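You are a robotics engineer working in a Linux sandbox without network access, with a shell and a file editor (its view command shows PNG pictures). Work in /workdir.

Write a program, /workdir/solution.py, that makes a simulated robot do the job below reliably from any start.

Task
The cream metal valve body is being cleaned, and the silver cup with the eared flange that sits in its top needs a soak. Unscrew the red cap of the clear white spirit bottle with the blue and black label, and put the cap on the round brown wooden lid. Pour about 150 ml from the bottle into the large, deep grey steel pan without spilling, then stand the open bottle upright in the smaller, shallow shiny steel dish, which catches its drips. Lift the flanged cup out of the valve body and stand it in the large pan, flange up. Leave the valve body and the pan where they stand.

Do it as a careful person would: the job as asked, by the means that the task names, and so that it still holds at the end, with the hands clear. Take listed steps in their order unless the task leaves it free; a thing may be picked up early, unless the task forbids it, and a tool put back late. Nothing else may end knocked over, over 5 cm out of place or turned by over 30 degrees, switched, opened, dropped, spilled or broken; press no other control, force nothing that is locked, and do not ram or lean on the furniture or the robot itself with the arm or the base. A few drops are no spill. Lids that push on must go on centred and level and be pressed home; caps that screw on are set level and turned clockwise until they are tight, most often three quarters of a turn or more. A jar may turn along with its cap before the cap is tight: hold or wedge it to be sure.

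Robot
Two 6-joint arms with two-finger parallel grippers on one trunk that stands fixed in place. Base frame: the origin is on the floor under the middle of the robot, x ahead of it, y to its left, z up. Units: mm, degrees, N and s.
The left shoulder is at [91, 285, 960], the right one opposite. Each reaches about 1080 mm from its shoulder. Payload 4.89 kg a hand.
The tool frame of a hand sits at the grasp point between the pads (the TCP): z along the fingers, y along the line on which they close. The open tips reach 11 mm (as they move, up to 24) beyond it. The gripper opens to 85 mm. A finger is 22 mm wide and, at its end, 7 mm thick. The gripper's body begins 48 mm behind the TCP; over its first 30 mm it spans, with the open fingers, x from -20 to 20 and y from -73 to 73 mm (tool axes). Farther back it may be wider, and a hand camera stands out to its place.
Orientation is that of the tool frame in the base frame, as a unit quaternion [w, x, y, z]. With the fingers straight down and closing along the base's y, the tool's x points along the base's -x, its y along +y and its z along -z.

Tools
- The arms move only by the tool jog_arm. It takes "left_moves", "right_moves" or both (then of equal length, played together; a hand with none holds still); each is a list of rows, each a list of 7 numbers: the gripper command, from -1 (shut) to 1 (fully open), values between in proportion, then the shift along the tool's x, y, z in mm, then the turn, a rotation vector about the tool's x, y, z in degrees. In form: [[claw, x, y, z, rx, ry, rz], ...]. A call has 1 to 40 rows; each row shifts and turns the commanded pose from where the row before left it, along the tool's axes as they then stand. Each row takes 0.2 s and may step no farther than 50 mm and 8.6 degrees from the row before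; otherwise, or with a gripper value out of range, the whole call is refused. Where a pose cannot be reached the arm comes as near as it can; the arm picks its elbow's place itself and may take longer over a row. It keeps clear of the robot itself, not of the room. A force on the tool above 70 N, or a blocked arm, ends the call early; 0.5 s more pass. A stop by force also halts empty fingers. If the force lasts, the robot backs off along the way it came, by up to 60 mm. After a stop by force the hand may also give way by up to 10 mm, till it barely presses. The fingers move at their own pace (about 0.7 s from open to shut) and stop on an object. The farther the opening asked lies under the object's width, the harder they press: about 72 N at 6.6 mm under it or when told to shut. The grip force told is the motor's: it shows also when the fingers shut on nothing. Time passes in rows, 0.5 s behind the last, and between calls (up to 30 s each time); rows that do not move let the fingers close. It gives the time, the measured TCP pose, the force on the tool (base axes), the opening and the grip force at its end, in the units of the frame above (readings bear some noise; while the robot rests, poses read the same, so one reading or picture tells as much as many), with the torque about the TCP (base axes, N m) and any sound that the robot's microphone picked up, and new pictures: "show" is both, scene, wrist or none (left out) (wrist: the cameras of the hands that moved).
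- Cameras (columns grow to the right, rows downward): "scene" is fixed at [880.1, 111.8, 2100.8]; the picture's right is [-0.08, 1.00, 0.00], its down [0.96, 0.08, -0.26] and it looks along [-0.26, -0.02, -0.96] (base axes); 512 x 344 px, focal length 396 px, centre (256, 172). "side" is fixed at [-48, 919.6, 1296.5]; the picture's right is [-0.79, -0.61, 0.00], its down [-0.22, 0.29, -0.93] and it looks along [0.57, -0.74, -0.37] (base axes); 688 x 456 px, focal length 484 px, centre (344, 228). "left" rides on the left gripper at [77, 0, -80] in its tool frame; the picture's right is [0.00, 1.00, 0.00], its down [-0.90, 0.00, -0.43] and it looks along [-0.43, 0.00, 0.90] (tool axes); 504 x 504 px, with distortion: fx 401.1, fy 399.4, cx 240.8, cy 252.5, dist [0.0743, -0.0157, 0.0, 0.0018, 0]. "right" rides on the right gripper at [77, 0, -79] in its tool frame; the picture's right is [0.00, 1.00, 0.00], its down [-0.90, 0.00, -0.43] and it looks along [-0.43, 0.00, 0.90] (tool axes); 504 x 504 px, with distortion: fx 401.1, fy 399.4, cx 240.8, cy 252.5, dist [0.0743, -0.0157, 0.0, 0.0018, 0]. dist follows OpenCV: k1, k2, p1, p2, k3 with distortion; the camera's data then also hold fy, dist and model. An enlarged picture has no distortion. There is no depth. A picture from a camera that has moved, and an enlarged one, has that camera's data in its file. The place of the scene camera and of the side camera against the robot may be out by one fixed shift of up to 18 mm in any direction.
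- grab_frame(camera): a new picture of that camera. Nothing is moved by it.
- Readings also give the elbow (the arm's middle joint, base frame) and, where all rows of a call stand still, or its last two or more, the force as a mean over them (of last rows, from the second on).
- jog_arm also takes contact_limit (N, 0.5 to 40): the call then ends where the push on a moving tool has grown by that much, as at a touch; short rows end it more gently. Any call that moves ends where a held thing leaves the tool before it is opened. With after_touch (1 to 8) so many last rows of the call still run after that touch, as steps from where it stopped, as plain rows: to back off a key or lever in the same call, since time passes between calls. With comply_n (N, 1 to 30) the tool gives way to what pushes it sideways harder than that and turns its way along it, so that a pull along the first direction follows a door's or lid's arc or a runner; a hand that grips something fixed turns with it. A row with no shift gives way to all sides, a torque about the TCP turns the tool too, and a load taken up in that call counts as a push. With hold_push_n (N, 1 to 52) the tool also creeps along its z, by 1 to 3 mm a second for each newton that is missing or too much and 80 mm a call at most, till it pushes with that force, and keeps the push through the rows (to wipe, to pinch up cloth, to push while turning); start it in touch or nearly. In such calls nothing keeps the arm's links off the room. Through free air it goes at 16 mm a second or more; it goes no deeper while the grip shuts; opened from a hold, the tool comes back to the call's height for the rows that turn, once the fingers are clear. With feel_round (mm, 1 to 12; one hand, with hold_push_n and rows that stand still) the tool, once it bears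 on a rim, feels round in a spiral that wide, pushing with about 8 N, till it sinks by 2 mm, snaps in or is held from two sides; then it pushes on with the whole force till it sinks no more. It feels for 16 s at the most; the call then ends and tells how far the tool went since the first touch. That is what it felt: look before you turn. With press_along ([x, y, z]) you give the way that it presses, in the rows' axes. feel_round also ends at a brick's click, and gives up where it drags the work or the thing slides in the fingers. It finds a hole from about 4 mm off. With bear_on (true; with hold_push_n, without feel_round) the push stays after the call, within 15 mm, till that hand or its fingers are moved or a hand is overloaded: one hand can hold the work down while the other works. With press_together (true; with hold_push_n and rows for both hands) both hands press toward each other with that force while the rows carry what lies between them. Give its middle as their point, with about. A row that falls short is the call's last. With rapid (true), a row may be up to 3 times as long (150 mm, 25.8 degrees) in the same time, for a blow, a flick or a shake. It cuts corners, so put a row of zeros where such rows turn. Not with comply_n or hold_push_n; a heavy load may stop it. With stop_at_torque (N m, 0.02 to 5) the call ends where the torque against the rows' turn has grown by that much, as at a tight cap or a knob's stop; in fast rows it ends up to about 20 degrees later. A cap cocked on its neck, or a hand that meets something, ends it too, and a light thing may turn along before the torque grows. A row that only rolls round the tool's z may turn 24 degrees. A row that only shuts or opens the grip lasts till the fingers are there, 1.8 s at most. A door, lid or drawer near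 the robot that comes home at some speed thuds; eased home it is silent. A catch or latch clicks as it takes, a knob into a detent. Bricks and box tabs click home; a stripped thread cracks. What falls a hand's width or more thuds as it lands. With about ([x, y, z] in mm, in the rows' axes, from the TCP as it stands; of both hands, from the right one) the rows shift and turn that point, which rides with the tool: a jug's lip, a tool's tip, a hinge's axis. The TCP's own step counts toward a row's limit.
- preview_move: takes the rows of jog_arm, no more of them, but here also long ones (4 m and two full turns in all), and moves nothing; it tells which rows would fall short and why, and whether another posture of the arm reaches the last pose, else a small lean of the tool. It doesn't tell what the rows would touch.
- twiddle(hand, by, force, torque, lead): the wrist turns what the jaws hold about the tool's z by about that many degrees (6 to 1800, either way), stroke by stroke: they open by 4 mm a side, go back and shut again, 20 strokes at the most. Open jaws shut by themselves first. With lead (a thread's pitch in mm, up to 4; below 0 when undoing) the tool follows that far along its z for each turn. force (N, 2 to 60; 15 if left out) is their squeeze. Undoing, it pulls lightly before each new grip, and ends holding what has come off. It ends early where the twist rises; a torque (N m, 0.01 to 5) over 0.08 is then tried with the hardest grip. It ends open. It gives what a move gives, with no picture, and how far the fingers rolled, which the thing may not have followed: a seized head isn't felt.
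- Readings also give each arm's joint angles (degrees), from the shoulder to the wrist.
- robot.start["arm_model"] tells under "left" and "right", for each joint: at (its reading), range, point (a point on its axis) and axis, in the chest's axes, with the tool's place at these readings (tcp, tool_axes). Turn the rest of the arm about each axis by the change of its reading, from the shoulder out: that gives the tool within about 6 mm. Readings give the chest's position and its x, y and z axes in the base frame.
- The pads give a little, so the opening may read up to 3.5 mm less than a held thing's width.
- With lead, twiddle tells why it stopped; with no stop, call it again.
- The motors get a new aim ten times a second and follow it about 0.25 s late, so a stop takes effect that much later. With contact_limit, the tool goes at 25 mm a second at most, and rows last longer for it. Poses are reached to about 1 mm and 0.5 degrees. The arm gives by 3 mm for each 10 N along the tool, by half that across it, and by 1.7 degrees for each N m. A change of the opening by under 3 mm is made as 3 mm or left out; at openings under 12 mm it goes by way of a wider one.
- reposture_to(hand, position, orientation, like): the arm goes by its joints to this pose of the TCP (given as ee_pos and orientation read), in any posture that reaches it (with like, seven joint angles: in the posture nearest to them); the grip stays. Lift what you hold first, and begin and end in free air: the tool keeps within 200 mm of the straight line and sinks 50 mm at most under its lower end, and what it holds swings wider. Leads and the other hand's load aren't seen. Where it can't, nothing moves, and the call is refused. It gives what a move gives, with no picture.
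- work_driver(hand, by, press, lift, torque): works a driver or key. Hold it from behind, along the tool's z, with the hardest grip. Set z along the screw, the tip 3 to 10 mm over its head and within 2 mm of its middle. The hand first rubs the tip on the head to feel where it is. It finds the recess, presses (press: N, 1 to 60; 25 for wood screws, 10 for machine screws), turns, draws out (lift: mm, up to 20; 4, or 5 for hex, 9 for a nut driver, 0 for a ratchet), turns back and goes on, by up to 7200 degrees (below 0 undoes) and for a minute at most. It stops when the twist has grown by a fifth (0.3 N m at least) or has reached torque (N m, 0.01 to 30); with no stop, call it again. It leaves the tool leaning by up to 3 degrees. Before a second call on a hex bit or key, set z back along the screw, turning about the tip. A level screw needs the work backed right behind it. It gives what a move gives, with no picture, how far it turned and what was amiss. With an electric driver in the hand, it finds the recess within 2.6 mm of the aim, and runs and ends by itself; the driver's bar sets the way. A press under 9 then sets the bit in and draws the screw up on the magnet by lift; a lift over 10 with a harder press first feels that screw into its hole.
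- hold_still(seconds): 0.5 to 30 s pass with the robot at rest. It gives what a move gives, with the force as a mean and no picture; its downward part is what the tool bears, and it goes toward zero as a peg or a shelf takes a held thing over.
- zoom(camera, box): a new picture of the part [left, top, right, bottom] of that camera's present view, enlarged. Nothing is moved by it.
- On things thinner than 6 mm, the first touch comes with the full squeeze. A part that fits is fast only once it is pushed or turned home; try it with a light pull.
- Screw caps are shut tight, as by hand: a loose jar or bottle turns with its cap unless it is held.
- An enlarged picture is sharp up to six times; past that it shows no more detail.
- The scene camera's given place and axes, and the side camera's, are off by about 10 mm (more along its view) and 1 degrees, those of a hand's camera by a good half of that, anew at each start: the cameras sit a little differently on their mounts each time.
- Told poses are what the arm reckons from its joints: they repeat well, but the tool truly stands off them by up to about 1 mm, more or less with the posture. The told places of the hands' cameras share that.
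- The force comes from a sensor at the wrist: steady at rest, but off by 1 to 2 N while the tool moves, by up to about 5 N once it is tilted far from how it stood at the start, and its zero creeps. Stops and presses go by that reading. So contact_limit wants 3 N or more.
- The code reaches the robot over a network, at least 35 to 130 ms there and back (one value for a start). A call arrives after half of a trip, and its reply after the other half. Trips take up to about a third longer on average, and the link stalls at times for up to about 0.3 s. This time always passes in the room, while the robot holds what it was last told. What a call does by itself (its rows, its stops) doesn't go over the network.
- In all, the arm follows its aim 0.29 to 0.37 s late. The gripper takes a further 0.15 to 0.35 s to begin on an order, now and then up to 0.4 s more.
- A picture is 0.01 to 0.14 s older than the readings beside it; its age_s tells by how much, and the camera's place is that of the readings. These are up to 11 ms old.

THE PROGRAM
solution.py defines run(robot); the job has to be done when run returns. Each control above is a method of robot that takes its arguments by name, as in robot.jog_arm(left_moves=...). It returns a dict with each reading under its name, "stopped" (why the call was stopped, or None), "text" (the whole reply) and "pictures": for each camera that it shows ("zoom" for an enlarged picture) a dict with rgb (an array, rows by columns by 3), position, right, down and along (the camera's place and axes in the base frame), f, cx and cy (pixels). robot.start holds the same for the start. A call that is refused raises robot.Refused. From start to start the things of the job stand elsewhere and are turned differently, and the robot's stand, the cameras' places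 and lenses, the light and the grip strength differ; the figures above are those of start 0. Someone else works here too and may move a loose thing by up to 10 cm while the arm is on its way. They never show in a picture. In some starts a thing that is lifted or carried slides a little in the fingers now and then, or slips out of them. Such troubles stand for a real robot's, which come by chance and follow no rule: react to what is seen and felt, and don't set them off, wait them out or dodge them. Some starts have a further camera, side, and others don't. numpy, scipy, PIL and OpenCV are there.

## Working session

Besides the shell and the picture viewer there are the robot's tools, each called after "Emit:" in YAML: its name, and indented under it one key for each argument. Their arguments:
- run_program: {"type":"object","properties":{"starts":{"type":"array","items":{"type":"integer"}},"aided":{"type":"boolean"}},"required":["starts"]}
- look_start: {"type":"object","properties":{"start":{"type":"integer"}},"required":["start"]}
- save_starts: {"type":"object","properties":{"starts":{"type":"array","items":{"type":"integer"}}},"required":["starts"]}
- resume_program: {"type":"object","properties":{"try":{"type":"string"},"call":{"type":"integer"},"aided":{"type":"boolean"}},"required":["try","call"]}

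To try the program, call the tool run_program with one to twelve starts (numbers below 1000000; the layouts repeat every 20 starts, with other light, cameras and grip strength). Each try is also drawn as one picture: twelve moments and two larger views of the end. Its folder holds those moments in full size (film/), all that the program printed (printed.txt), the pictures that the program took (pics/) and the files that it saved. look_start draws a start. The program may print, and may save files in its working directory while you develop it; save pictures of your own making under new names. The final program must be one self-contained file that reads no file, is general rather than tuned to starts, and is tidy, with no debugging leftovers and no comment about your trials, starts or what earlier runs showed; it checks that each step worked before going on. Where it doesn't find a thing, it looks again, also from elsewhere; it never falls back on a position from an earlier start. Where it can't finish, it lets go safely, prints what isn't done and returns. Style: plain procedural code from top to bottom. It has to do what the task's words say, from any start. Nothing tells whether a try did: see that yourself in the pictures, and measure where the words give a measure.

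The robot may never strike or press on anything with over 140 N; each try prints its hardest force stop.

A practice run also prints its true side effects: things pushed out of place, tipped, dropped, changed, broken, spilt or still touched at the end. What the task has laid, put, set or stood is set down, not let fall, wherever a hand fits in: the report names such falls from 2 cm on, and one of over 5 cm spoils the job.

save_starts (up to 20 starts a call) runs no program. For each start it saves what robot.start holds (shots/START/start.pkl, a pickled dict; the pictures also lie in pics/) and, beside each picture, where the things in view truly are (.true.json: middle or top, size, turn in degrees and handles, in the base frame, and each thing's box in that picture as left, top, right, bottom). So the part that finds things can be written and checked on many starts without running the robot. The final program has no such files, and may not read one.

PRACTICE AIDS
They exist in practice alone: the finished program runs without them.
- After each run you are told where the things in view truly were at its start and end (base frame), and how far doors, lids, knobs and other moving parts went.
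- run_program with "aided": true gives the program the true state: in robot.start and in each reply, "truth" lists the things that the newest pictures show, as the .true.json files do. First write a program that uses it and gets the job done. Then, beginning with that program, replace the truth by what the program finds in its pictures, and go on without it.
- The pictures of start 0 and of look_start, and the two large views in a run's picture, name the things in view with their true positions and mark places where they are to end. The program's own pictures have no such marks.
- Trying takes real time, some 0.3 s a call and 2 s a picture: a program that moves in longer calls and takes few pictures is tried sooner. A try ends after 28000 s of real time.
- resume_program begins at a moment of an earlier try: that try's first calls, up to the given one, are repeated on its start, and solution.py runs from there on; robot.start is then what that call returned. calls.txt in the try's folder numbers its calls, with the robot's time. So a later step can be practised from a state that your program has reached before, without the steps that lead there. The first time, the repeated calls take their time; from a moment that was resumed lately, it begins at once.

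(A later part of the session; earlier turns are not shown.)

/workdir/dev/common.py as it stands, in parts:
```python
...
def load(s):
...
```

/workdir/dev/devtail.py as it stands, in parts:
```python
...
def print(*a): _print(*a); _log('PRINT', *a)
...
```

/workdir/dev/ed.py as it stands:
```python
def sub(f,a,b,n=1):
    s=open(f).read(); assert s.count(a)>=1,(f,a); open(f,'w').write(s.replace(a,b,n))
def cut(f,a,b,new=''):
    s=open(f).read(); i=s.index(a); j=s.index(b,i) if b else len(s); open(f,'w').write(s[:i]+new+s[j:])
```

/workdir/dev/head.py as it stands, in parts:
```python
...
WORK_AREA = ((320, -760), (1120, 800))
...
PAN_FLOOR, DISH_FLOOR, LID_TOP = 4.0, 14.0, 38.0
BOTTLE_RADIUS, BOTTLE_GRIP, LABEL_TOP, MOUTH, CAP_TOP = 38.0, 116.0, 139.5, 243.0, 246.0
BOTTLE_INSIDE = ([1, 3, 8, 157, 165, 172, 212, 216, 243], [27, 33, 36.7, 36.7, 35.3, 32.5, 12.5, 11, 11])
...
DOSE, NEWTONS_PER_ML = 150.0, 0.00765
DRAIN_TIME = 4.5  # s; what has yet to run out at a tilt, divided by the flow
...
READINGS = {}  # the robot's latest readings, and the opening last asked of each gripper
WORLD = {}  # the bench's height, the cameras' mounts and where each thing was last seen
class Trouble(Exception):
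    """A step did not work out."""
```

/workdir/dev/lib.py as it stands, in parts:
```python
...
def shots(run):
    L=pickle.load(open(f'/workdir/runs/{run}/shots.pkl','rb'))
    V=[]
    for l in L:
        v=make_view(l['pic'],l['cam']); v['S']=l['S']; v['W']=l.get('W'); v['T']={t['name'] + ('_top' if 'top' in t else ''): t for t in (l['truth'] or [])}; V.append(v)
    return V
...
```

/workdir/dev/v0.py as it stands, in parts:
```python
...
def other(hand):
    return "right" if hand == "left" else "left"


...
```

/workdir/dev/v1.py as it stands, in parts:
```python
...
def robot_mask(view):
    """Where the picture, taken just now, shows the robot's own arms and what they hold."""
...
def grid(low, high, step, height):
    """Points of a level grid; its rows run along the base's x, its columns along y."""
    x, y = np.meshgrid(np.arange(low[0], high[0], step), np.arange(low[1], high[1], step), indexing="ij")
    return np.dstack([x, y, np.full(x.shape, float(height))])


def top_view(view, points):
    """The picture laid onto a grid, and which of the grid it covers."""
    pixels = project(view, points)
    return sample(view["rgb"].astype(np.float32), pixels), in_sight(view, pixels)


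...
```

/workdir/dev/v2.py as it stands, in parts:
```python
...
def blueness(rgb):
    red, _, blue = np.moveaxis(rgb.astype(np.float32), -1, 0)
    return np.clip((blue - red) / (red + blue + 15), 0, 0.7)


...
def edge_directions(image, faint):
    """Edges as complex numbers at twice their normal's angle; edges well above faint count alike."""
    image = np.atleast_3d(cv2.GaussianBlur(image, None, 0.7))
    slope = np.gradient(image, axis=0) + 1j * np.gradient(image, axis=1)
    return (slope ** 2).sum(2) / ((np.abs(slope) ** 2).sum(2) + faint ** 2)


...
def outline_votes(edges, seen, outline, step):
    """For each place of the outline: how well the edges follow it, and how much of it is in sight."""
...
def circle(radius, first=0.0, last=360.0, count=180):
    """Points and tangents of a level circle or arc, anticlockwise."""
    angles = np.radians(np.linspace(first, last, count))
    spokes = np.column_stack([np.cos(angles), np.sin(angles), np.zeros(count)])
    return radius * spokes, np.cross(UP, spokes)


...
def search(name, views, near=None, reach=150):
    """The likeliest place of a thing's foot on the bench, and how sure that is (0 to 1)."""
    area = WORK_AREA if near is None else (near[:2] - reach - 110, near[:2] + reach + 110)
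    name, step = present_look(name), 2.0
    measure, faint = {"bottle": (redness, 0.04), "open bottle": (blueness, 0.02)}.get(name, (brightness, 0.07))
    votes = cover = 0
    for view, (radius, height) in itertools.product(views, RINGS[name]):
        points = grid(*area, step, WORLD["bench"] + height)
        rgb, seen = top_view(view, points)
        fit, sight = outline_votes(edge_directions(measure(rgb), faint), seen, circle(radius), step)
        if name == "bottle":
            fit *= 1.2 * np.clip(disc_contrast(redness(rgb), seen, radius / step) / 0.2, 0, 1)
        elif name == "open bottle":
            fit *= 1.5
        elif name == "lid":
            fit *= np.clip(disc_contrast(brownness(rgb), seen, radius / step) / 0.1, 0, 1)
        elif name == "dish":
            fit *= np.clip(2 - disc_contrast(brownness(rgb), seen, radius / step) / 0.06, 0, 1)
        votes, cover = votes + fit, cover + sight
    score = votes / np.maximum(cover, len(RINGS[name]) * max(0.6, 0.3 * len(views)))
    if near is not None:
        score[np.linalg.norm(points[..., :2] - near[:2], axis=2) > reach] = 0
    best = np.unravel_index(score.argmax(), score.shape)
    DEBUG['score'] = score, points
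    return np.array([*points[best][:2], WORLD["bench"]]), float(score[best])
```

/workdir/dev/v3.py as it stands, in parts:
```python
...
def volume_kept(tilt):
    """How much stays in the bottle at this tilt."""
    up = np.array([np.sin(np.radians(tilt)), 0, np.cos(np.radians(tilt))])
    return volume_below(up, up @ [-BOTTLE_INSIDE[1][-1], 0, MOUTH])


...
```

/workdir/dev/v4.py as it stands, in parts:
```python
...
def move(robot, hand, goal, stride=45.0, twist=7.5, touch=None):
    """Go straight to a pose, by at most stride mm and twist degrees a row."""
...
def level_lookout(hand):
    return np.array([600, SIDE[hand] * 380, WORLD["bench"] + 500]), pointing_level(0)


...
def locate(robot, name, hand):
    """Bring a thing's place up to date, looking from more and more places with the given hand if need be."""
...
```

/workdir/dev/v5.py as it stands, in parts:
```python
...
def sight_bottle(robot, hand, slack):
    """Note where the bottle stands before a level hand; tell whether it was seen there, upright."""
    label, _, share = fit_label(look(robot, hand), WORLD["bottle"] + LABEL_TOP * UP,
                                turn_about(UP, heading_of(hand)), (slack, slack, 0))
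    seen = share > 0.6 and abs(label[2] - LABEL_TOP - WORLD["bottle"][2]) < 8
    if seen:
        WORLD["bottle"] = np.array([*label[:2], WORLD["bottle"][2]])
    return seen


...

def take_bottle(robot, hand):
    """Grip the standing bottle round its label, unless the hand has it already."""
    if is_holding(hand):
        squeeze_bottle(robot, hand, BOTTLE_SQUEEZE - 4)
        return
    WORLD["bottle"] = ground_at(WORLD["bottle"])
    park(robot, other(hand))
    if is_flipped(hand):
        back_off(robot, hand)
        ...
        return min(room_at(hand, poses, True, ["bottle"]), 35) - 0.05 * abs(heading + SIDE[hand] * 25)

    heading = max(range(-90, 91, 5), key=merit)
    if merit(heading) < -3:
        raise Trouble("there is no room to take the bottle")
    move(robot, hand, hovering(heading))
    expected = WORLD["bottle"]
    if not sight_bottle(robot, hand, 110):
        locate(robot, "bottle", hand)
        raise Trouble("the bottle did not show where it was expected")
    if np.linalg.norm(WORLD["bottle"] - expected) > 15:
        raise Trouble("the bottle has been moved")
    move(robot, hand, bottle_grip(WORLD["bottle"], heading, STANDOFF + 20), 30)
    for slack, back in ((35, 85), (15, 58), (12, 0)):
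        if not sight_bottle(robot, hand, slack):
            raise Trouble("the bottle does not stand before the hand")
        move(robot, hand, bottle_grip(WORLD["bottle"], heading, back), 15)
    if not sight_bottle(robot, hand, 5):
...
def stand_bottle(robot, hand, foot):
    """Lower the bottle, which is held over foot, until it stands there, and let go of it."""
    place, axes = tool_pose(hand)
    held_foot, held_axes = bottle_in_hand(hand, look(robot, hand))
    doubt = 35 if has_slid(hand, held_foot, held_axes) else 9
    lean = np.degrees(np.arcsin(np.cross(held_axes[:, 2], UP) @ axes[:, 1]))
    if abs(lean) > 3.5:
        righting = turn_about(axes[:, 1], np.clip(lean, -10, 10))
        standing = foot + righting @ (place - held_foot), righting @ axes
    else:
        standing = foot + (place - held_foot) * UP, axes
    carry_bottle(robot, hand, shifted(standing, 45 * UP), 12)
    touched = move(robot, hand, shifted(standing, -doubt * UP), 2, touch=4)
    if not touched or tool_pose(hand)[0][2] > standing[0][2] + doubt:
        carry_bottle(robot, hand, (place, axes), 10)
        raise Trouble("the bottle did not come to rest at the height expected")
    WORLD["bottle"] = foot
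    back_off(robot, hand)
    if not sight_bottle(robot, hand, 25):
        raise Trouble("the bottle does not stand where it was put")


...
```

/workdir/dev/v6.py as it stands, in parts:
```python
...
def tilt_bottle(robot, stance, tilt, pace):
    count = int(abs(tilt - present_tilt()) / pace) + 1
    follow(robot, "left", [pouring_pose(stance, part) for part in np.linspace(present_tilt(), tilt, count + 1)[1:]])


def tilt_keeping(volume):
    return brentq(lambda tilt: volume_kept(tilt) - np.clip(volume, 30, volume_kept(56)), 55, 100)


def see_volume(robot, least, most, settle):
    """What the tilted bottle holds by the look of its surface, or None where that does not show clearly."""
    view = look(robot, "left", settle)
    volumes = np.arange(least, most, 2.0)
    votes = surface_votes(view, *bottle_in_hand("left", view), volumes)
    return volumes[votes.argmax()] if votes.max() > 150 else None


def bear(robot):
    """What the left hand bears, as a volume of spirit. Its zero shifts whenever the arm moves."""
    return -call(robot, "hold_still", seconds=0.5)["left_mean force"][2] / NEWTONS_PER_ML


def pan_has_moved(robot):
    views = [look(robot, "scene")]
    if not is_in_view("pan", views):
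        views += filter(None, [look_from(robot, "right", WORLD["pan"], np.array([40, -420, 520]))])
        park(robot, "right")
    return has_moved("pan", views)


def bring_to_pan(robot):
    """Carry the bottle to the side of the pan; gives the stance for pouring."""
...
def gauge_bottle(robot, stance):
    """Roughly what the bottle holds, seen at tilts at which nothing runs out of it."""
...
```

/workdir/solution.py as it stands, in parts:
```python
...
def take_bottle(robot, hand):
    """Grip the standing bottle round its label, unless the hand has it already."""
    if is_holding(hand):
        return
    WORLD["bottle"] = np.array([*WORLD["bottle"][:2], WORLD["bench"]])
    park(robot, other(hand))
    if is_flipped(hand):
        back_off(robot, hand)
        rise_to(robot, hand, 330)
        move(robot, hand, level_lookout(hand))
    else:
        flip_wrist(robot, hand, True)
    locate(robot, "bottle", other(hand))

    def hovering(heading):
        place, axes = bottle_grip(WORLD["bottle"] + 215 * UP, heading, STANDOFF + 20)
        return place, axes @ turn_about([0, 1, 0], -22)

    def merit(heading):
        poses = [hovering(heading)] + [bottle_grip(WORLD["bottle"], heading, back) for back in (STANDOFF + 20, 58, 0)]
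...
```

```bash
cd /workdir/dev; cat v6.py; cat devtail.py
```

```text
# ---------------------------------------------------------------- pouring

def pouring_pose(stance, tilt):
    """The tool pose with the bottle tilted so that it pours into the pan.

    stance is the pan's place, the hand's heading and the way it tilts: 1 to its left, -1 to its right.
    """
    pan, heading, way = stance
    axes = pointing_level(heading)
    height = 148 + (CARRY_HEIGHT + BOTTLE_GRIP - 148) * np.cos(np.radians(tilt))
    return pan + way * 148 * axes[:, 1] + height * UP, turn_about(axes[:, 2], -way * tilt) @ axes


def present_tilt():
    return np.degrees(np.arccos(np.clip(tool_pose("left")[1][2, 0], -1, 1)))


def tilt_bottle(robot, stance, tilt, pace):
    count = int(abs(tilt - present_tilt()) / pace) + 1
    follow(robot, "left", [pouring_pose(stance, part) for part in np.linspace(present_tilt(), tilt, count + 1)[1:]])


def tilt_keeping(volume):
    return brentq(lambda tilt: volume_kept(tilt) - np.clip(volume, 30, volume_kept(56)), 55, 100)


def see_volume(robot, least, most, settle):
    """What the tilted bottle holds by the look of its surface, or None where that does not show clearly."""
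    view = look(robot, "left", settle)
    volumes = np.arange(least, most, 2.0)
    votes = surface_votes(view, *bottle_in_hand("left", view), volumes)
    return volumes[votes.argmax()] if votes.max() > 150 else None


def bear(robot):
    """What the left hand bears, as a volume of spirit. Its zero shifts whenever the arm moves."""
    return -call(robot, "hold_still", seconds=0.5)["left_mean force"][2] / NEWTONS_PER_ML


def pan_has_moved(robot):
    views = [look(robot, "scene")]
    if not is_in_view("pan", views):
        views += filter(None, [look_from(robot, "right", WORLD["pan"], np.array([40, -420, 520]))])
        park(robot, "right")
    return has_moved("pan", views)


def bring_to_pan(robot):
    """Carry the bottle to the side of the pan; gives the stance for pouring."""
    def merit(stance):
        poses = path_between("left", tool_pose("left"), pouring_pose(stance, 0), True, 5)
        poses += [pouring_pose(stance, tilt) for tilt in (45, 90)]
        beyond = max(poses[-1][0][0] - WORLD["pan"][0], 0)
        room = room_at("left", poses, True, ["bottle"], with_bottle=True)
        return min(room, 25) - 0.1 * beyond - 0.02 * abs(stance[1] - heading_of("left"))

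    lift_bottle(robot, "left")
    if has_moved("pan", [look(robot, "scene")]):
        carry_bottle(robot, "left", carrying_pose([450, 0], -45))
        locate(robot, "pan", "right")
    stance = max(itertools.product([WORLD["pan"]], range(-90, 91, 10), (1, -1)), key=merit)
    if merit(stance) < -5:
        raise Trouble("there is no room to pour")
    carry_bottle(robot, "left", pouring_pose(stance, 0))
    return stance


def gauge_bottle(robot, stance):
    """Roughly what the bottle holds, seen at tilts at which nothing runs out of it."""
    for tilt in (62, 68, 55):
        tilt_bottle(robot, stance, tilt, 4)
        volume = see_volume(robot, 150, 760, 1.5)
        if volume is not None:
            return volume
    raise Trouble("the level in the bottle does not show")


def let_run(robot, stance, aim):
    """Tilt the bottle until about aim is left in it.

    The weight tells how fast it empties; the level in the pictures gives that weight its zero.
    """
    tilt = tilt_keeping(aim - 10)
    for _ in range(4):
        tilt_bottle(robot, stance, tilt, 1.5)
        weights, times, zeros = [bear(robot)], [READINGS["t"]], []
        while len(times) < 25:
            weights.append(bear(robot))
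            times.append(READINGS["t"])
            seen = see_volume(robot, aim - 50, aim + 130, 0)
            zeros += [] if seen is None else [seen - weights[-1]]
            flow = -np.polyfit(times[-4:], weights[-4:], 1)[0]
            WORLD["in bottle"] = weights[-1] + np.median(zeros[-5:]) if zeros else volume_kept(tilt) + DRAIN_TIME * flow
            if len(times) > 2 and WORLD["in bottle"] - 0.4 * flow <= aim:
                return
            if len(times) > 6 and flow < 0.8:
                break
        if WORLD["in bottle"] < aim + 6:
            return
        tilt = tilt_keeping(volume_kept(tilt) - (WORLD["in bottle"] - aim) - 8)


def pour(robot):
    """Pour the dose into the pan, going by the level in the bottle before and after, at one and the same tilt."""
    if "fill" in WORLD and WORLD["fill"] - WORLD["in bottle"] > DOSE - 10:
        return
    stance = bring_to_pan(robot)
    try:
        if "fill" not in WORLD:
            WORLD["in bottle"] = gauge_bottle(robot, stance)
            WORLD["gauging tilt"] = tilt_keeping(WORLD["in bottle"] + 70)
        for _ in range(4):
            tilt_bottle(robot, stance, WORLD["gauging tilt"], 3)
            about = WORLD["in bottle"]
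            WORLD["in bottle"] = see_volume(robot, about - 60, about + 40, 2.0) or about
            poured = WORLD.setdefault("fill", WORLD["in bottle"]) - WORLD["in bottle"]
            if poured > DOSE - 10:
                print(f"Poured about {poured:.0f} ml.")
                return
            if pan_has_moved(robot):
                raise Trouble("the pan has been moved")
            let_run(robot, stance, WORLD["fill"] - DOSE)
        raise Trouble("the bottle does not give enough")
    finally:
        tilt_bottle(robot, stance, 0, 4)


def stand_bottle_in_dish(robot):
    """Stand the bottle in the dish; where the left arm cannot reach it, the right one takes over."""
    hand = "right" if is_flipped("right") else "left"
    for _ in range(4):
        lift_bottle(robot, hand)
        heading, room = best_heading(hand, WORLD["dish"] + DISH_FLOOR * UP)
        if room < 0:
            put_bottle_back(robot, hand)
            hand = other(hand)
            continue
        before = WORLD["dish"]
        back = WORLD["bottle's spot"] - before
        carry_bottle(robot, hand, carrying_pose(before + 190 * back / np.linalg.norm(back), heading))
        locate(robot, "dish", other(hand))
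        if np.linalg.norm(WORLD["dish"] - before) > 12:
            continue
        carry_bottle(robot, hand, carrying_pose(WORLD["dish"], heading))
        if not has_moved("dish", [look(robot, "scene"), look(robot, other(hand))]):
            stand_bottle(robot, hand, WORLD["dish"] + DISH_FLOOR * UP)
            park(robot, hand)
            return
    raise Trouble("the bottle could not be brought over the dish")


# ---------------------------------------------------------------- the flanged cup

def sight_flange(robot, guess):
    """The pose of the cup's flange from two close views."""
    side = turn_about(UP, bearing("left", guess))
    views = [look_from(robot, "left", guess, side @ offset) for offset in ([-100, -70, 220], [-130, 60, 200])]
    views = [view for view in views if view]
    if not views:
        raise Trouble("the hand cannot get a close view of the cup")
    place, axes, share = fit_flange(views, guess)
    if share < 0.65:
        raise Trouble("the cup's flange does not show where it was expected")
    return place, axes


def find_flange(robot):
    """The pose of the cup's flange: in the valve body or, if the cup has slipped from the fingers, where it fell."""
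    park(robot, "left")
    if WORLD["cup grip"] and not sight("cup", [look(robot, "scene"), look_from(robot, "left", WORLD["cup"], 480 * UP)
                                               or look(robot, "left")], WORLD["cup"]):
        WORLD.pop("loose cup", None)
        locate(robot, "loose cup", "left")
        return sight_flange(robot, WORLD["loose cup"] + CUP_HEIGHT * UP)
    locate(robot, "cup", "left")
    return sight_flange(robot, WORLD["cup"] + FLANGE_TOP * UP)


def take_cup(robot):
    """Pinch the cup between its bore and an ear and lift it, noting the tool's pose in the flange's frame."""
    if READINGS["left_asked"] < 85:
        set_fingers(robot, "left", 50)
        rise_to(robot, "left", 195, 15)
        set_fingers(robot, "left", 85)
    place, axes = find_flange(robot)

    def on_cup(grip):
        return place + axes @ grip[0], axes @ grip[1]

    def merit(grip):
        poses = [shifted(on_cup(grip), rise * axes[:, 2]) for rise in (0, 70)]
        from_rim = abs(np.linalg.norm((poses[0][0] - WORLD["pan"])[:2]) - BULK["pan"][0])
        return min(room_at("left", poses, ignoring=["cup", "pan"]), from_rim - 40, 30) - 50 * grip[1][2, 2]

    grips = [(np.array([2.5 - 9 * np.tan(np.radians(lean)) * np.cos(np.radians(yaw)), ear * 47, 4]),
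              pointing_down(yaw, lean)) for ear in (1, -1) for yaw in (0, 180) for lean in (8, 14, 20, 26, 32)]
    grip = max(grips, key=merit)
    pose = on_cup(grip)
    move(robot, "left", shifted(pose, -60 * pose[1][:, 2]))
    now, _, share = fit_flange([look(robot, "left")], place, axes)
    if share < 0.4 or np.linalg.norm(now - place) > 8:
        raise Trouble("the cup is no longer where it was seen")
    set_fingers(robot, "left", 50)
    if move(robot, "left", pose, 5, touch=6):
        raise Trouble("the fingers met something on their way into the cup")
    if not 26 < set_fingers(robot, "left", 0) < 42:
        set_fingers(robot, "left", 50)
        raise Trouble("the fingers did not close on the cup's ear")
    WORLD["cup grip"] = grip
    move(robot, "left", shifted(pose, 20 * axes[:, 2]), 3)
    move(robot, "left", shifted(pose, 70 * axes[:, 2]), 12)


def cup_in_pan(yaw):
    """The tool pose that stands the cup in the pan, a little off its middle so that the outer finger has room."""
    (place, axes), turn = WORLD["cup grip"], turn_about(UP, yaw)
    aside = -10 * place * [1, 1, 0] / np.linalg.norm(place[:2])
    return WORLD["pan"] + (PAN_FLOOR + CUP_HEIGHT) * UP + turn @ (place + aside), turn @ axes


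def put_cup_in_pan(robot):
    """Lift the cup out of the valve body and stand it in the pan, flange up."""
    if is_holding("left"):
        locate(robot, "pan", "left")
    else:
        take_cup(robot)
        rise_to(robot, "left", 195, 15)

    def merit(yaw):
        above = shifted(cup_in_pan(yaw), 140 * UP)
        poses = path_between("left", tool_pose("left"), above, False, 5)[1:] + [cup_in_pan(yaw)]
        turn = np.linalg.norm(steps_along([tool_pose("left"), above])[0, 3:])
        return min(room_at("left", poses, ignoring=["cup", "pan"]), 30) - 0.05 * turn

    standing = cup_in_pan(max(range(-180, 180, 15), key=merit))
    move(robot, "left", shifted(standing, 140 * UP), 25, 4)
    if has_moved("pan", [look(robot, "left"), look(robot, "scene")]):
        raise Trouble("the pan has been moved")
    move(robot, "left", shifted(standing, 90 * UP), 20)
    touched = (move(robot, "left", shifted(standing, 15 * UP), 5, touch=5)
               or move(robot, "left", shifted(standing, -10 * UP), 1.5, touch=4))
    if not touched or tool_pose("left")[0][2] > standing[0][2] + 35:
        raise Trouble("the cup did not come to rest on the pan's floor")
    set_fingers(robot, "left", 48)
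    move(robot, "left", shifted(tool_pose("left"), -60 * standing[1][:, 2]), 10)
    set_fingers(robot, "left", 85)
    rise_to(robot, "left", 200)
    place, axes = sight_flange(robot, WORLD["pan"] + (PAN_FLOOR + CUP_HEIGHT) * UP)
    locate(robot, "pan", "left")
    if np.linalg.norm((place - WORLD["pan"])[:2]) > 45 or axes[2, 2] < 0.97:
        raise Trouble("the cup does not stand level in the pan")


# ---------------------------------------------------------------- the job

def clear_spot():
    """The place on the bench, among the job's things, that is farthest from them all."""
    things = [(WORLD[name][:2], radius) for name, (radius, _) in BULK.items()]
    between = [(WORLD[a][:2] + WORLD[b][:2]) / 2 for a, b in itertools.combinations(("pan", "dish", "lid", "bottle"), 2)]
    spot = max(between, key=lambda spot: min(np.linalg.norm(spot - place) - radius for place, radius in things))
    return np.array([*spot, WORLD["bench"]])


def let_go(robot, hand):
    """Set down on the bench whatever a hand still holds, and take the hand clear."""
    if is_flipped(hand):
        if is_holding(hand) and tool_pose(hand)[0][2] > WORLD["bench"] + BOTTLE_GRIP + 5:
            put_bottle_back(robot, hand)
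        back_off(robot, hand)
    elif is_holding(hand):
        rise_to(robot, hand, 330)
        down = clear_spot() + 15 * UP, pointing_down(bearing(hand, clear_spot()))
        move(robot, hand, shifted(down, 315 * UP))
        move(robot, hand, shifted(down, 110 * UP))
        move(robot, hand, down, 3, touch=5)
        set_fingers(robot, hand, 55)
    park(robot, hand)


def run(robot):
    READINGS.clear()
    READINGS.update(robot.start, left_asked=85.0, right_asked=85.0)
    WORLD.clear()
    WORLD.update({"bench": BENCH_GUESS, "mounts": {}, "uncapped": False, "cup grip": None})
    steps = [(survey, "find the things"), (unscrew_cap, "unscrew the cap"),
             (put_cap_on_lid, "put the cap on the wooden lid"), (pour, "pour 150 ml into the pan"),
             (stand_bottle_in_dish, "stand the bottle in the dish"), (put_cup_in_pan, "stand the cup in the pan")]
    for index, (step, aim) in enumerate(steps):
        for _ in range(TRIES):
            try:
                step(robot)
                break
            except Trouble as trouble:
                print(f"Trying to {aim}: {trouble}.")
        else:
            for hand in ("right", "left"):
                try:
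                    let_go(robot, hand)
                except Trouble as trouble:
                    print(f"Trying to free the {hand} hand: {trouble}.")
            print("Not done: " + "; ".join(aim for _, aim in steps[index:]) + ".")
            return
    print("The job is done.")


# ======== DEV
import pickle, sys, time
DEBUG = {}
np.set_printoptions(precision=1, suppress=True, linewidth=200)
_SH, _TR, _LOG = [], {}, open('log.txt', 'w')
_N = {'pan': 'wash pan', 'dish': 'parts dish_top', 'lid': 'wooden lid', 'bottle': 'white spirit bottle', 'cup': 'flanged cup', 'cap': 'lid', 'valve': 'valve body'}
def _log(*a):
    _print(f"{READINGS.get('t', 0):6.1f}", *a, file=_LOG); _LOG.flush()
_call, _n = call, [0]
def call(robot, control, **k):
    r = _call(robot, control, **k); _n[0] += 1
    T = {t['name'] + ('_top' if 'top' in t else ''): t for t in r.get('truth') or [] if t['name'] != 'lid' or max(t['size']) < 42}
    who = [f.f_code.co_name for f in (sys._getframe(i) for i in range(1, 7) if True) ] if len(__import__('inspect').stack(0)) > 7 else []
    ch = []
    for n, key in _N.items():
        if key in T:
            c = np.array(T[key].get('centre', T[key].get('top'))); s = (tuple(c), T[key].get('tilt'), T[key].get('yaw'))
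            if _TR.get(n, (None,))[0] != s[0] or _TR[n][1:] != s[1:]:
                rel = ''
                for h in SIDE:
                    p, R = tool_pose(h)
                    if np.linalg.norm(c - p) < 90: rel += f' in {h[0]} {(c - p) @ R}'
                ch.append(f'{n} {c} tilt {s[1]} yaw {s[2]}{rel}')
            _TR[n] = s
    if control == 'grab_frame':
        _SH.append(dict(pic=r['pictures'][k['camera']], cam=k['camera'], S={a: b for a, b in READINGS.items() if a not in ('pictures', 'text', 'arm_model', 'truth')}, truth=r.get('truth'), W=dict(WORLD), who=who, n=_n[0]))
        _log(f'#{_n[0]} shot {len(_SH) - 1}', k['camera'], '<'.join(who[1:4]), *ch)
    elif control != 'hold_still' or ch:
        h = 'left' if 'left_moves' in k or k.get('hand') == 'left' else 'right'
        _log(f'#{_n[0]}', control, h[0], '<'.join(w for w in who[:4] if w not in ('follow', 'move')), np.array(READINGS[h + '_ee_pos']), 'w', READINGS[h + '_width'], READINGS[h + '_grip_force'], 'F', READINGS[h + '_wrist_force'], (r['stopped'] or '')[:90], r.get('fingers rolled', ''), '||' if ch else '', *ch)
    return r
def _wrap(name, show):
    f = globals()[name]
    def g(*a, **k):
        r = f(*a, **k); _log('   ', name, show(r, *a)); return r
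    globals()[name] = g
def _err(n, p): return np.array(p) - _TR[n][0] if n in _TR else p
_wrap('search', lambda r, n, v, *a: f'{n} {[x["camera"][0] for x in v]} {_err(n, r[0])[:2]} {r[1]:.2f}')
_wrap('fit_label', lambda r, *a: f'{_err("bottle", r[0] - 18 * r[1][:, 2])} lean {Rotation.from_matrix(a[2].T @ r[1]).as_rotvec(degrees=True)[1]:.1f} {r[2]:.2f}')
_wrap('fit_cap', lambda r, *a: f'{_err("cap", r[0])} vs guess {r[0] - a[1]} {r[1]:.2f}')
_wrap('fit_flange', lambda r, *a: f'{_err("cup", r[0] - 28 * r[1][:, 2] - 3 * r[1][:, 0])} {Rotation.from_matrix(r[1]).as_euler("zyx", degrees=True)} {r[2]:.2f}')
_wrap('surface_votes', lambda r, v, f, ax, vols: f'tilt {present_tilt():.1f} V {vols[r.argmax()]:.0f} {r.max():.0f}/{r[abs(vols - vols[r.argmax()]) > 16].max():.0f}')
_wrap('red_patches', lambda r, *a: ' ; '.join(f'{_err("cap", p[0])} {np.array(p[1])} {p[2]:.0f}' for p in r))
_wrap('bear', lambda r, *a: f'{r:.0f}')
_wrap('calibrate', lambda r, *a: f'{r} {WORLD["bench"]:.1f} {WORLD["mounts"]}')
_print = print
def print(*a): _print(*a); _log('PRINT', *a)
_run = run
def run(robot):
    try: _run(robot)
    except Exception as e:
        import traceback
        _print('CRASH', repr(e), [(f.name, f.lineno) for f in traceback.extract_tb(e.__traceback__)])
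    finally: pickle.dump(_SH, open('shots.pkl', 'wb'))
```

```bash
cd /workdir/dev; cat ed.py lib.py lg.sh t_up.py t_flow.py common.py t_blue.py; ls /workdir /workdir/runs 2>/dev/null | head -60; nproc
```

```text
def sub(f,a,b,n=1):
    s=open(f).read(); assert s.count(a)>=1,(f,a); open(f,'w').write(s.replace(a,b,n))
def cut(f,a,b,new=''):
    s=open(f).read(); i=s.index(a); j=s.index(b,i) if b else len(s); open(f,'w').write(s[:i]+new+s[j:])
import pickle, glob, os, time
for f in ['head.py']+sorted(os.path.basename(x) for x in glob.glob('/workdir/dev/v[0-9].py')): exec(open('/workdir/dev/'+f).read())
np.set_printoptions(precision=2, suppress=True, linewidth=180)
def shots(run):
    L=pickle.load(open(f'/workdir/runs/{run}/shots.pkl','rb'))
    V=[]
    for l in L:
        v=make_view(l['pic'],l['cam']); v['S']=l['S']; v['W']=l.get('W'); v['T']={t['name'] + ('_top' if 'top' in t else ''): t for t in (l['truth'] or [])}; V.append(v)
    return V
DEBUG={}
WORLD.update(mounts={},bench=800.)
# lg.sh run pattern before after
grep -E -B${3:-0} -A${4:-0} "$2" /workdir/runs/$1/log.txt | sed -E 's/call<//; s/jog_arm //; s/  +/ /g; s/\[ /[/g' | cut -c1-${W:-190}
from lib import *
from mont import mont
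import sys
def full_outline(eye):
    facing = np.degrees(np.arctan2(eye[1], eye[0]))
    half = np.degrees(np.arccos(min(BOTTLE_RADIUS / np.hypot(*eye[:2]), 0.9)))
    p,t=label_outline(eye)
    fp,ft=circle(BOTTLE_RADIUS, facing+half+25, facing+360-half-25, 60)
    return np.vstack([p,fp]),np.vstack([t,ft])
def upright_votes(view, foot, axes, hs):
    eye=(camera_pose(view)[0]-foot)@axes; up=axes[2]
    image = cv2.GaussianBlur(brightness(view["rgb"]), None, 1.0); out=[]; P=[]
    for h in hs:
        line,tan=circle(np.interp(h,*BOTTLE_INSIDE),count=400)
        line[:,2]=h-line[:,:2]@up[:2]/up[2]
        pixels,normals=across_edge(view,foot+line@axes.T,tan@axes.T)
        over_label = eye + (line - eye) * np.minimum((eye[2] - LABEL_TOP) / np.maximum(eye[2] - line[:, 2:], 1), 1)
        shown = (np.hypot(*over_label[:, :2].T) < BOTTLE_RADIUS - 1) & in_picture(view, pixels)
        tangents = normals[:, ::-1] * [1, -1]
        a, b, c, d = sample(image, pixels + 1.5 * np.array([normals, -normals, tangents, -tangents]))
        across, along = ((a - b) ** 2).sum(1), ((c - d) ** 2).sum(1)
        lengths = np.linalg.norm(np.gradient(pixels, axis=0), axis=1)
        out.append(((across - 2 * along) / (across + 2 * along + 0.1 ** 2) * lengths * shown).sum()); P.append(pixels[shown])
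    return np.array(out),P
ims=[]
for run in sys.argv[1:]:
    L=pickle.load(open(f'/workdir/runs/{run}/shots.pkl','rb')); V=shots(run)
    for i,(l,v) in enumerate(zip(L,V)):
        WORLD.update(v['W']); READINGS.update(v['S']); h=v['camera']
        if h!='scene' and is_flipped(h) and is_holding(h) and tool_pose(h)[1][2,0]>0.98:
            foot,axes=bottle_in_hand(h,v)
            lab,ax2,sh=fit_outline([v],[blueness(v['rgb'])],full_outline,foot+LABEL_TOP*axes[:,2],axes,np.array([20,20,20,.01,8,.01]),(25,16,8,4,4),0.06)
            foot2=lab-LABEL_TOP*ax2[:,2]
            hs=np.arange(60,175,0.25); vo,P=upright_votes(v,foot2,ax2,hs); vo[abs(hs-LABEL_TOP)<2.6]=0; vo[(hs>125)&('fill' in v['W'] or i==48)]=0; k=vo.argmax()
            p,R=tool_pose(h); t=v['T'].get('white spirit bottle')
            if 'fill' in v['W'] or i==48: print(run,i,l['who'][2:3],'share %.2f'%sh,'lean',np.degrees(np.arcsin(ax2[:,2]@R[:,2])).round(1),'mid',(foot2+121.5*ax2[:,2]-p)@R,'true',t and (np.array(t['centre'])-p)@R,t and t['tilt'],'level',hs[k],'V %.0f'%volume_below(UP,hs[k]),'%.0f/%.0f'%(vo[k],vo[abs(hs-hs[k])>3].max()))
            im=v['rgb'].copy()
            for q in P[k][::6]: cv2.circle(im,tuple(q.round().astype(int).tolist()),1,(255,0,0),-1)
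            if 'lift_bottle' in l['who'][:3] or run.startswith('010'): ims.append(im[180:])
mont(ims[-12:],'/tmp/m.png',4,450)
from level import *
import itertools
L=pickle.load(open('/workdir/runs/009_start0/log.pkl','rb'))
H=[]
for tag,g in itertools.groupby(L,key=lambda l:l['tag']):
    g=list(g)
    if tag=='move': t0=g[-1]['t']; continue
    if isinstance(tag,str): continue
    H.append((tag,t0,np.array([x['t'] for x in g]),np.array([x['left_mean force'][2] for x in g])))
L=pickle.load(open('/workdir/runs/006_start0/log.pkl','rb')); H2=[]; tl=0
for tag,g in itertools.groupby(L,key=lambda l:l['tag']):
    g=list(g)
    if not isinstance(tag,str): H2.append((tag,tl,np.array([x['t']-.25 for x in g]),np.array([x['left_mean force'][2] for x in g])))
    tl=g[-1]['t']
def sim(H,V0,k,n,gain):
    V=V0; t=H[0][1]; res=[]; keep=1e4
    for th,t0,ts,f in H:
        m=[]
        for T in ts:
            while t<T-.4:
                if t>t0+.6: keep=KEEP[th] if th>60 else 1e4
                V-=.05*k*(max(V-keep,0)/60)**n; t+=.05
            m.append(V)
        r=f/.00765+np.array(m)*gain
        C=3**2*np.eye(len(ts))+1.3**2*np.minimum.outer(ts-ts[0],ts-ts[0])+1e6
        res.append(np.linalg.solve(np.linalg.cholesky(C),r-r.mean()))
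    return np.concatenate(res)
KEEP={t:volume(t) for t in range(61,95)}
for n in (1,1.25,1.5,2):
    r=least_squares(lambda x:np.concatenate([sim(H,x[0],x[1],n,x[2]),sim(H2,x[0],x[1],n,x[2])]),[585,12,1],diff_step=1e-3)
    print(n,r.x,2*r.cost,len(r.fun),np.sqrt(np.diag(np.linalg.inv(r.jac.T@r.jac))))
import pickle,json,glob,os
import numpy as np
def load(s):
    d=pickle.load(open(f'/workdir/shots/{s}/start.pkl','rb'))
    T={}
    for c in ['scene','side','left','right']:
        f=f'/workdir/shots/{s}/pics/000_{c}.true.json'
        if os.path.exists(f):
            for t in json.load(open(f))['things']:
                T[t['name']+('_top' if 'top' in t else '')]=t
    return d,T
from lib import *
CAL=pickle.load(open('cal.pkl','rb'))
def srch(views, near, radius, height, faint, reach=150):
    area = WORK_AREA if near is None else (near[:2] - reach - 110, near[:2] + reach + 110)
    step=2.; votes=cover=0
    for view in views:
        points = grid(*area, step, WORLD["bench"] + height)
        rgb, seen = top_view(view, points)
        edges = edge_directions(np.maximum(blueness(rgb)-0.05,0), faint)
        fit, sight = outline_votes(edges, seen, circle(radius), step)
        votes, cover = votes + fit, cover + sight
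    return votes / np.maximum(cover, max(0.8, 0.3 * len(views))), points
for run in CAL:
    V=shots(run); WORLD.update(CAL[run]); T={}
    for v in V[:9]: T.update(v['T'])
    c=np.array(T['white spirit bottle']['centre'])
    def rep(views,near,faint,c=c,h=139.5):
        sc,pts=srch(views,c if near else None,38,h,faint); d=np.linalg.norm(pts[...,:2]-c[:2],axis=2)
        return f"{sc[d<10].max():.2f}/{sc[d>25].max():.2f}"
    for faint in (0.02,0.04):
        print(run,faint,rep(V[:9],False,faint),[rep([v],True,faint) for v in V[:9]])
print(rep([V[50]],True,0.02,np.array([551,-376,0]),153.5))
/workdir:
__pycache__
dev
pics
runs
shots
solution.py
start0

/workdir/runs:
002_start0
003_start0
004_start0
005_start0
006_start0
007_start14
007_start3
007_start7
008_start19
009_start0
010_start1
012_start14
012_start16
012_start3
013_start16
014_start14
014_start16
014_start3
2
```

```bash
cd /workdir/dev; for r in 012_start3 012_start14 012_start16; do echo == $r; grep -E "surface_votes|bear|PRINT" /workdir/runs/$r/log.txt | sed -E 's/ +/ /g; s/surface_votes //; s/tilt //' | tr '\n' '|' | cut -c1-1500; echo; done
```

```text
== 012_start3
 178.8 PRINT Trying to pour 150 ml into the pan: the left hand fell short of its aim.| 187.6 61.7 V 474 274/76| 192.6 81.0 V 484 656/380| 195.6 bear 469| 196.7 bear 442| 196.7 87.6 V 392 391/179| 197.9 bear 418| 197.9 87.6 V 374 463/193| 199.1 #107 hold_still r call<bear<g<let_run [ 516.6 -382.2 1319.6] w 85.2 0.1 F [0.4, 0.6, -0.1] || bottle [573. 504. 951.] 88 yaw 48.0 in l [ 6.9 -0.1 1.6]| 199.1 bear 401| 199.1 87.6 V 364 701/227| 200.3 bear 392| 200.3 87.6 V 356 748/198| 201.5 bear 386| 201.5 87.6 V 350 722/232| 202.7 bear 375| 202.7 87.6 V 346 598/260| 204.0 bear 370| 204.0 87.6 V 344 622/253| 208.0 81.2 V 340 352/259| 208.0 PRINT Poured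 about 144 ml.| 308.8 PRINT The job is done.|

== 012_start14
 165.6 62.1 V 544 334/197| 170.4 78.9 V 542 564/95| 173.5 #93 hold_still r call<bear<g<let_run [ 519.1 -382.5 1320.6] w 85.2 0.1 F [0.1, -0.5, -0.2] || bottle [512. 210. 953.] 86 yaw 178.0 in l [-3.7 -0.4 1.9]| 173.5 bear 443| 174.6 #94 hold_still r call<bear<g<let_run [ 519.1 -382.6 1320.6] w 85.2 0.1 F [0.2, -0.7, -0.2] || bottle [511. 210. 953.] 86 yaw 178.0 in l [-3.7 -0.5 0.9]| 174.6 bear 408| 174.6 86.0 V 450 739/308| 175.9 bear 387| 175.9 86.0 V 438 689/298| 177.2 #98 hold_still r call<bear<g<let_run [ 519.1 -382.6 1320.6] w 85.2 0.0 F [-0.1, -0.4, 0.0] || bottle [511. 210. 954.] 86 yaw 178.0 in l [-3.7 0.5 0.9]| 177.2 bear 374| 177.2 86.0 V 426 644/347| 178.5 bear 365| 178.5 86.0 V 416 625/393| 179.8 bear 356| 179.8 86.0 V 408 612/363| 181.0 bear 354| 181.0 86.0 V 404 612/362| 182.3 bear 341| 182.3 86.0 V 398 587/293| 186.4 78.8 V 373 404/225| 186.4 PRINT Poured about 169 ml.| 250.5 PRINT Trying to stand the bottle in the dish: the bottle is not to be seen.| 275.7 PRINT Trying to stand the bottle in the dish: the bottle is not to be seen.| 300.8 PRINT Trying to stand the bottle in the dish: the bottle is not to be seen.| 325.8 PRINT Trying to stand the bottle in the dish: the bottle is not to be seen.| 330.7 PRINT Not done: stand the bottle in the dish; stand the cup in the pan.|

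== 012_start16
 167.9 61.9 V 656 397/197| 172.3 71.8 V 656 462/172| 175.9 #93 hold_still r call<bear<g<let_run [ 519.4 -382.6 1322.9] w 85.3 0.0 F [-0.4, 0.2, -0.1] || bottle [594. 345. 958.] 83 yaw 26.0 in l [1.2 0.3 4.5]| 175.9 bear 289| 177.0 bear 263| 177.0 82.7 V 568 630/422| 178.2 bear 234| 178.2 82.7 V 538 593/383| 179.5 bear 224| 179.5 82.7 V 530 695/296| 180.7 bear 212| 180.7 82.7 V 524 658/329| 181.9 bear 212| 181.9 82.7 V 516 595/238| 183.2 bear 196| 183.2 82.7 V 510 652/349| 187.4 71.9 V 503 376/154| 187.4 PRINT Poured about 153 ml.| 218.7 PRINT Trying to stand the bottle in the dish: the left hand fell short of its aim.| 219.6 PRINT Trying to stand the bottle in the dish: the left hand fell short of its aim.| 220.4 PRINT Trying to stand the bottle in the dish: the left hand fell short of its aim.| 221.3 PRINT Trying to stand the bottle in the dish: the left hand fell short of its aim.| 222.2 PRINT Trying to free the left hand: the left hand fell short of its aim.| 222.2 PRINT Not done: stand the bottle in the dish; stand the cup in the pan.|
```

```bash
cd /workdir/dev; cat > t_blue2.py <<'EOF'
from lib import *
import sys
def srch(views, near, h, mode, faint, reach=150):
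    area = WORK_AREA if near is None else (near[:2] - reach - 110, near[:2] + reach + 110)
    step=2.; votes=cover=0
    for view in views:
        points = grid(*area, step, WORLD["bench"] + h)
        rgb, seen = top_view(view, points)
        b=blueness(rgb)
        if mode==1: b=np.maximum(b-0.05,0)
        if mode==2: b=np.maximum(b-np.percentile(blueness(view['rgb']),75)-0.03,0)
        if mode==3: b=np.maximum(b-0.12,0)
        edges = edge_directions(b, faint)
        fit, sight = outline_votes(edges, seen, circle(38), step)
        votes, cover = votes + 1.5*fit, cover + sight
    return votes / np.maximum(cover, max(0.6, 0.3 * len(views))), points
for run in sys.argv[1:]:
    L=pickle.load(open(f'/workdir/runs/{run}/shots.pkl','rb')); V=shots(run); c=None
    W=V[-1]['W']; C=[]
    for v in V:
        if 'white spirit bottle' in v['T']: c=np.array(v['T']['white spirit bottle']['centre'])
        C.append(c)
    groups=[list(range(9))]
    idx=[i for i,l in enumerate(L) if 'locate' in l['who'] and 'take_bottle' in l['who'] and l['W']['uncapped']]
    if idx: groups+=[idx[:2],idx[:3],idx[2:3],idx[3:4],idx[:7]]
    for g in groups:
        for i in g:
            WORLD.update(W); READINGS.update(V[i]['S']); V[i]['robot']=robot_mask(V[i])
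        c=C[g[-1]]; out=[]
        for mode,faint in ((0,.02),(1,.02),(2,.02),(2,.01),(3,.01)):
            sc,pts=srch([V[i] for i in g],None,139.5,mode,faint); d=np.linalg.norm(pts[...,:2]-c[:2],axis=2)
            out.append(f"{sc[d<10].max():.2f}/{sc[d>25].max():.2f}")
        print(run,g,out)
EOF
python3 t_blue2.py 012_start14 012_start3 012_start16; python3 -c "
from lib import *
print([(t,round(volume_kept(t))) for t in (56,62,66,70,75,80,85,90)])"
```

```text
012_start14 [0, 1, 2, 3, 4, 5, 6, 7, 8] ['0.59/0.09', '0.56/0.07', '0.50/0.06', '0.57/0.08', '0.51/0.07']
012_start14 [39, 40] ['0.18/0.22', '0.08/0.12', '0.07/0.11', '0.11/0.17', '0.02/0.06']
012_start14 [39, 40, 41] ['0.28/0.17', '0.23/0.09', '0.18/0.08', '0.24/0.12', '0.18/0.07']
012_start14 [41] ['0.39/0.26', '0.41/0.18', '0.33/0.13', '0.41/0.17', '0.34/0.14']
012_start14 [42] ['0.33/0.23', '0.27/0.16', '0.12/0.14', '0.20/0.17', '0.11/0.16']
012_start14 [39, 40, 41, 42, 43, 44, 45] ['0.25/0.11', '0.20/0.07', '0.11/0.05', '0.16/0.07', '0.11/0.05']
012_start3 [0, 1, 2, 3, 4, 5, 6, 7, 8] ['0.40/0.14', '0.31/0.12', '0.34/0.13', '0.40/0.15', '0.28/0.12']
012_start16 [0, 1, 2, 3, 4, 5, 6, 7, 8] ['0.37/0.15', '0.33/0.14', '0.31/0.13', '0.34/0.16', '0.29/0.14']
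[(56, 786), (62, 778), (66, 764), (70, 741), (75, 689), (80, 581), (85, 413), (90, 237)]
```

```bash
cd /workdir/dev; cat > /tmp/e.py <<'EOF'
import sys; sys.path.insert(0,'/workdir/dev')
from ed import *
sub('v2.py','fit *= 1.5\n','fit *= 2.1\n')
sub('v5.py','seen = share > 0.6 and abs(label[2] - LABEL_TOP - WORLD["bottle"][2]) < 8','seen = share > 0.5 and abs(label[2] - LABEL_TOP - WORLD["bottle"][2]) < 8 + slack / 6')
sub('v5.py','''        locate(robot, "bottle", hand)
        raise Trouble("the bottle did not show''','''        move(robot, hand, level_lookout(hand))
        locate(robot, "bottle", other(hand))
        raise Trouble("the bottle did not show''')
sub('v5.py','if abs(lean) > 3.5:','if abs(lean) > 4:')
sub('v3.py','up @ [-BOTTLE_INSIDE[1][-1], 0, MOUTH]','up @ [-MOUTH_RADIUS, 0, MOUTH]')
sub('head.py','BOTTLE_RADIUS, BOTTLE_GRIP, LABEL_TOP, MOUTH, CAP_TOP = 38.0, 116.0, 139.5, 243.0, 246.0','BOTTLE_RADIUS, MOUTH_RADIUS = 38.0, 11.7\nBOTTLE_GRIP, LABEL_TOP, MOUTH, CAP_TOP = 116.0, 139.5, 243.0, 246.0')
cut('v6.py','def gauge_bottle','def stand_bottle_in_dish','''def gauge_bottle(robot, stance):
    """What the bottle holds: the mean of two readings that agree, taken at tilts at which nothing runs out."""
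    readings = []
    for tilt in (58, 64, 52, 68):
        tilt_bottle(robot, stance, tilt, 4)
        readings += filter(None, [see_volume(robot, 150, 760, 1.5)])
        for pair in itertools.combinations(readings, 2):
            if np.ptp(pair) < 16:
                return np.mean(pair)
    raise Trouble("the level in the bottle does not show")


def let_run(robot, stance, aim):
    """Tilt the bottle until about aim is left in it.

    The tilt tells how much stays in the end, and the dwindling weight how much has yet to run out.
    The level in the pictures overrules that reckoning where the two differ by much.
    """
    tilt = tilt_keeping(aim - 14)
    for _ in range(4):
        tilt_bottle(robot, stance, tilt, 1.5)
        weights, times, surplus = [], [], []
        while len(times) < 25:
            weights.append(bear(robot))
            times.append(READINGS["t"])
            seen = see_volume(robot, aim - 60, aim + 130, 0)
            if len(times) < 3:
                continue
            running = np.polyfit(np.exp((times[-1] - np.array(times)) / DRAIN_TIME), weights, 1)[0]
            surplus += [seen - volume_kept(tilt) - running] if seen else []
            gap = np.median(surplus or [0])
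            WORLD["in bottle"] = volume_kept(tilt) + running + gap - np.clip(gap, -12, 24)
            if WORLD["in bottle"] - 0.35 * running <= aim:
                WORLD["in bottle"] -= 0.2 * running
                return
            if running < 4:
                break
        if WORLD["in bottle"] < aim + 6:
            return
        tilt = tilt_keeping(volume_kept(tilt) - (WORLD["in bottle"] - aim) - 8)


def pour(robot):
    """Pour the dose into the pan, going by the level in the bottle before and after."""
    if "fill" in WORLD and WORLD["fill"] - WORLD["in bottle"] > DOSE - 12:
        return
    stance = bring_to_pan(robot)
    try:
        if "fill" not in WORLD:
            WORLD["fill"] = WORLD["in bottle"] = gauge_bottle(robot, stance)
        brink = tilt_keeping(WORLD["fill"] + 62)
        tilt_bottle(robot, stance, brink, 3)
        for _ in range(3):
            if pan_has_moved(robot):
                raise Trouble("the pan has been moved")
            let_run(robot, stance, WORLD["fill"] - DOSE)
            tilt_bottle(robot, stance, brink, 3)
            about = WORLD["in bottle"]
            seen = see_volume(robot, about - 60, about + 60, 2.0) or about
            WORLD["in bottle"] = np.clip(about, seen - 15, seen + 15)
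            if WORLD["fill"] - WORLD["in bottle"] > DOSE - 12:
                print(f"Poured about {WORLD['fill'] - WORLD['in bottle']:.0f} ml.")
                return
        raise Trouble("the bottle does not give enough")
    finally:
        tilt_bottle(robot, stance, 0, 4)


''')
EOF
python3 /tmp/e.py; sh build.sh
```

```text
1482 ../solution.py
```

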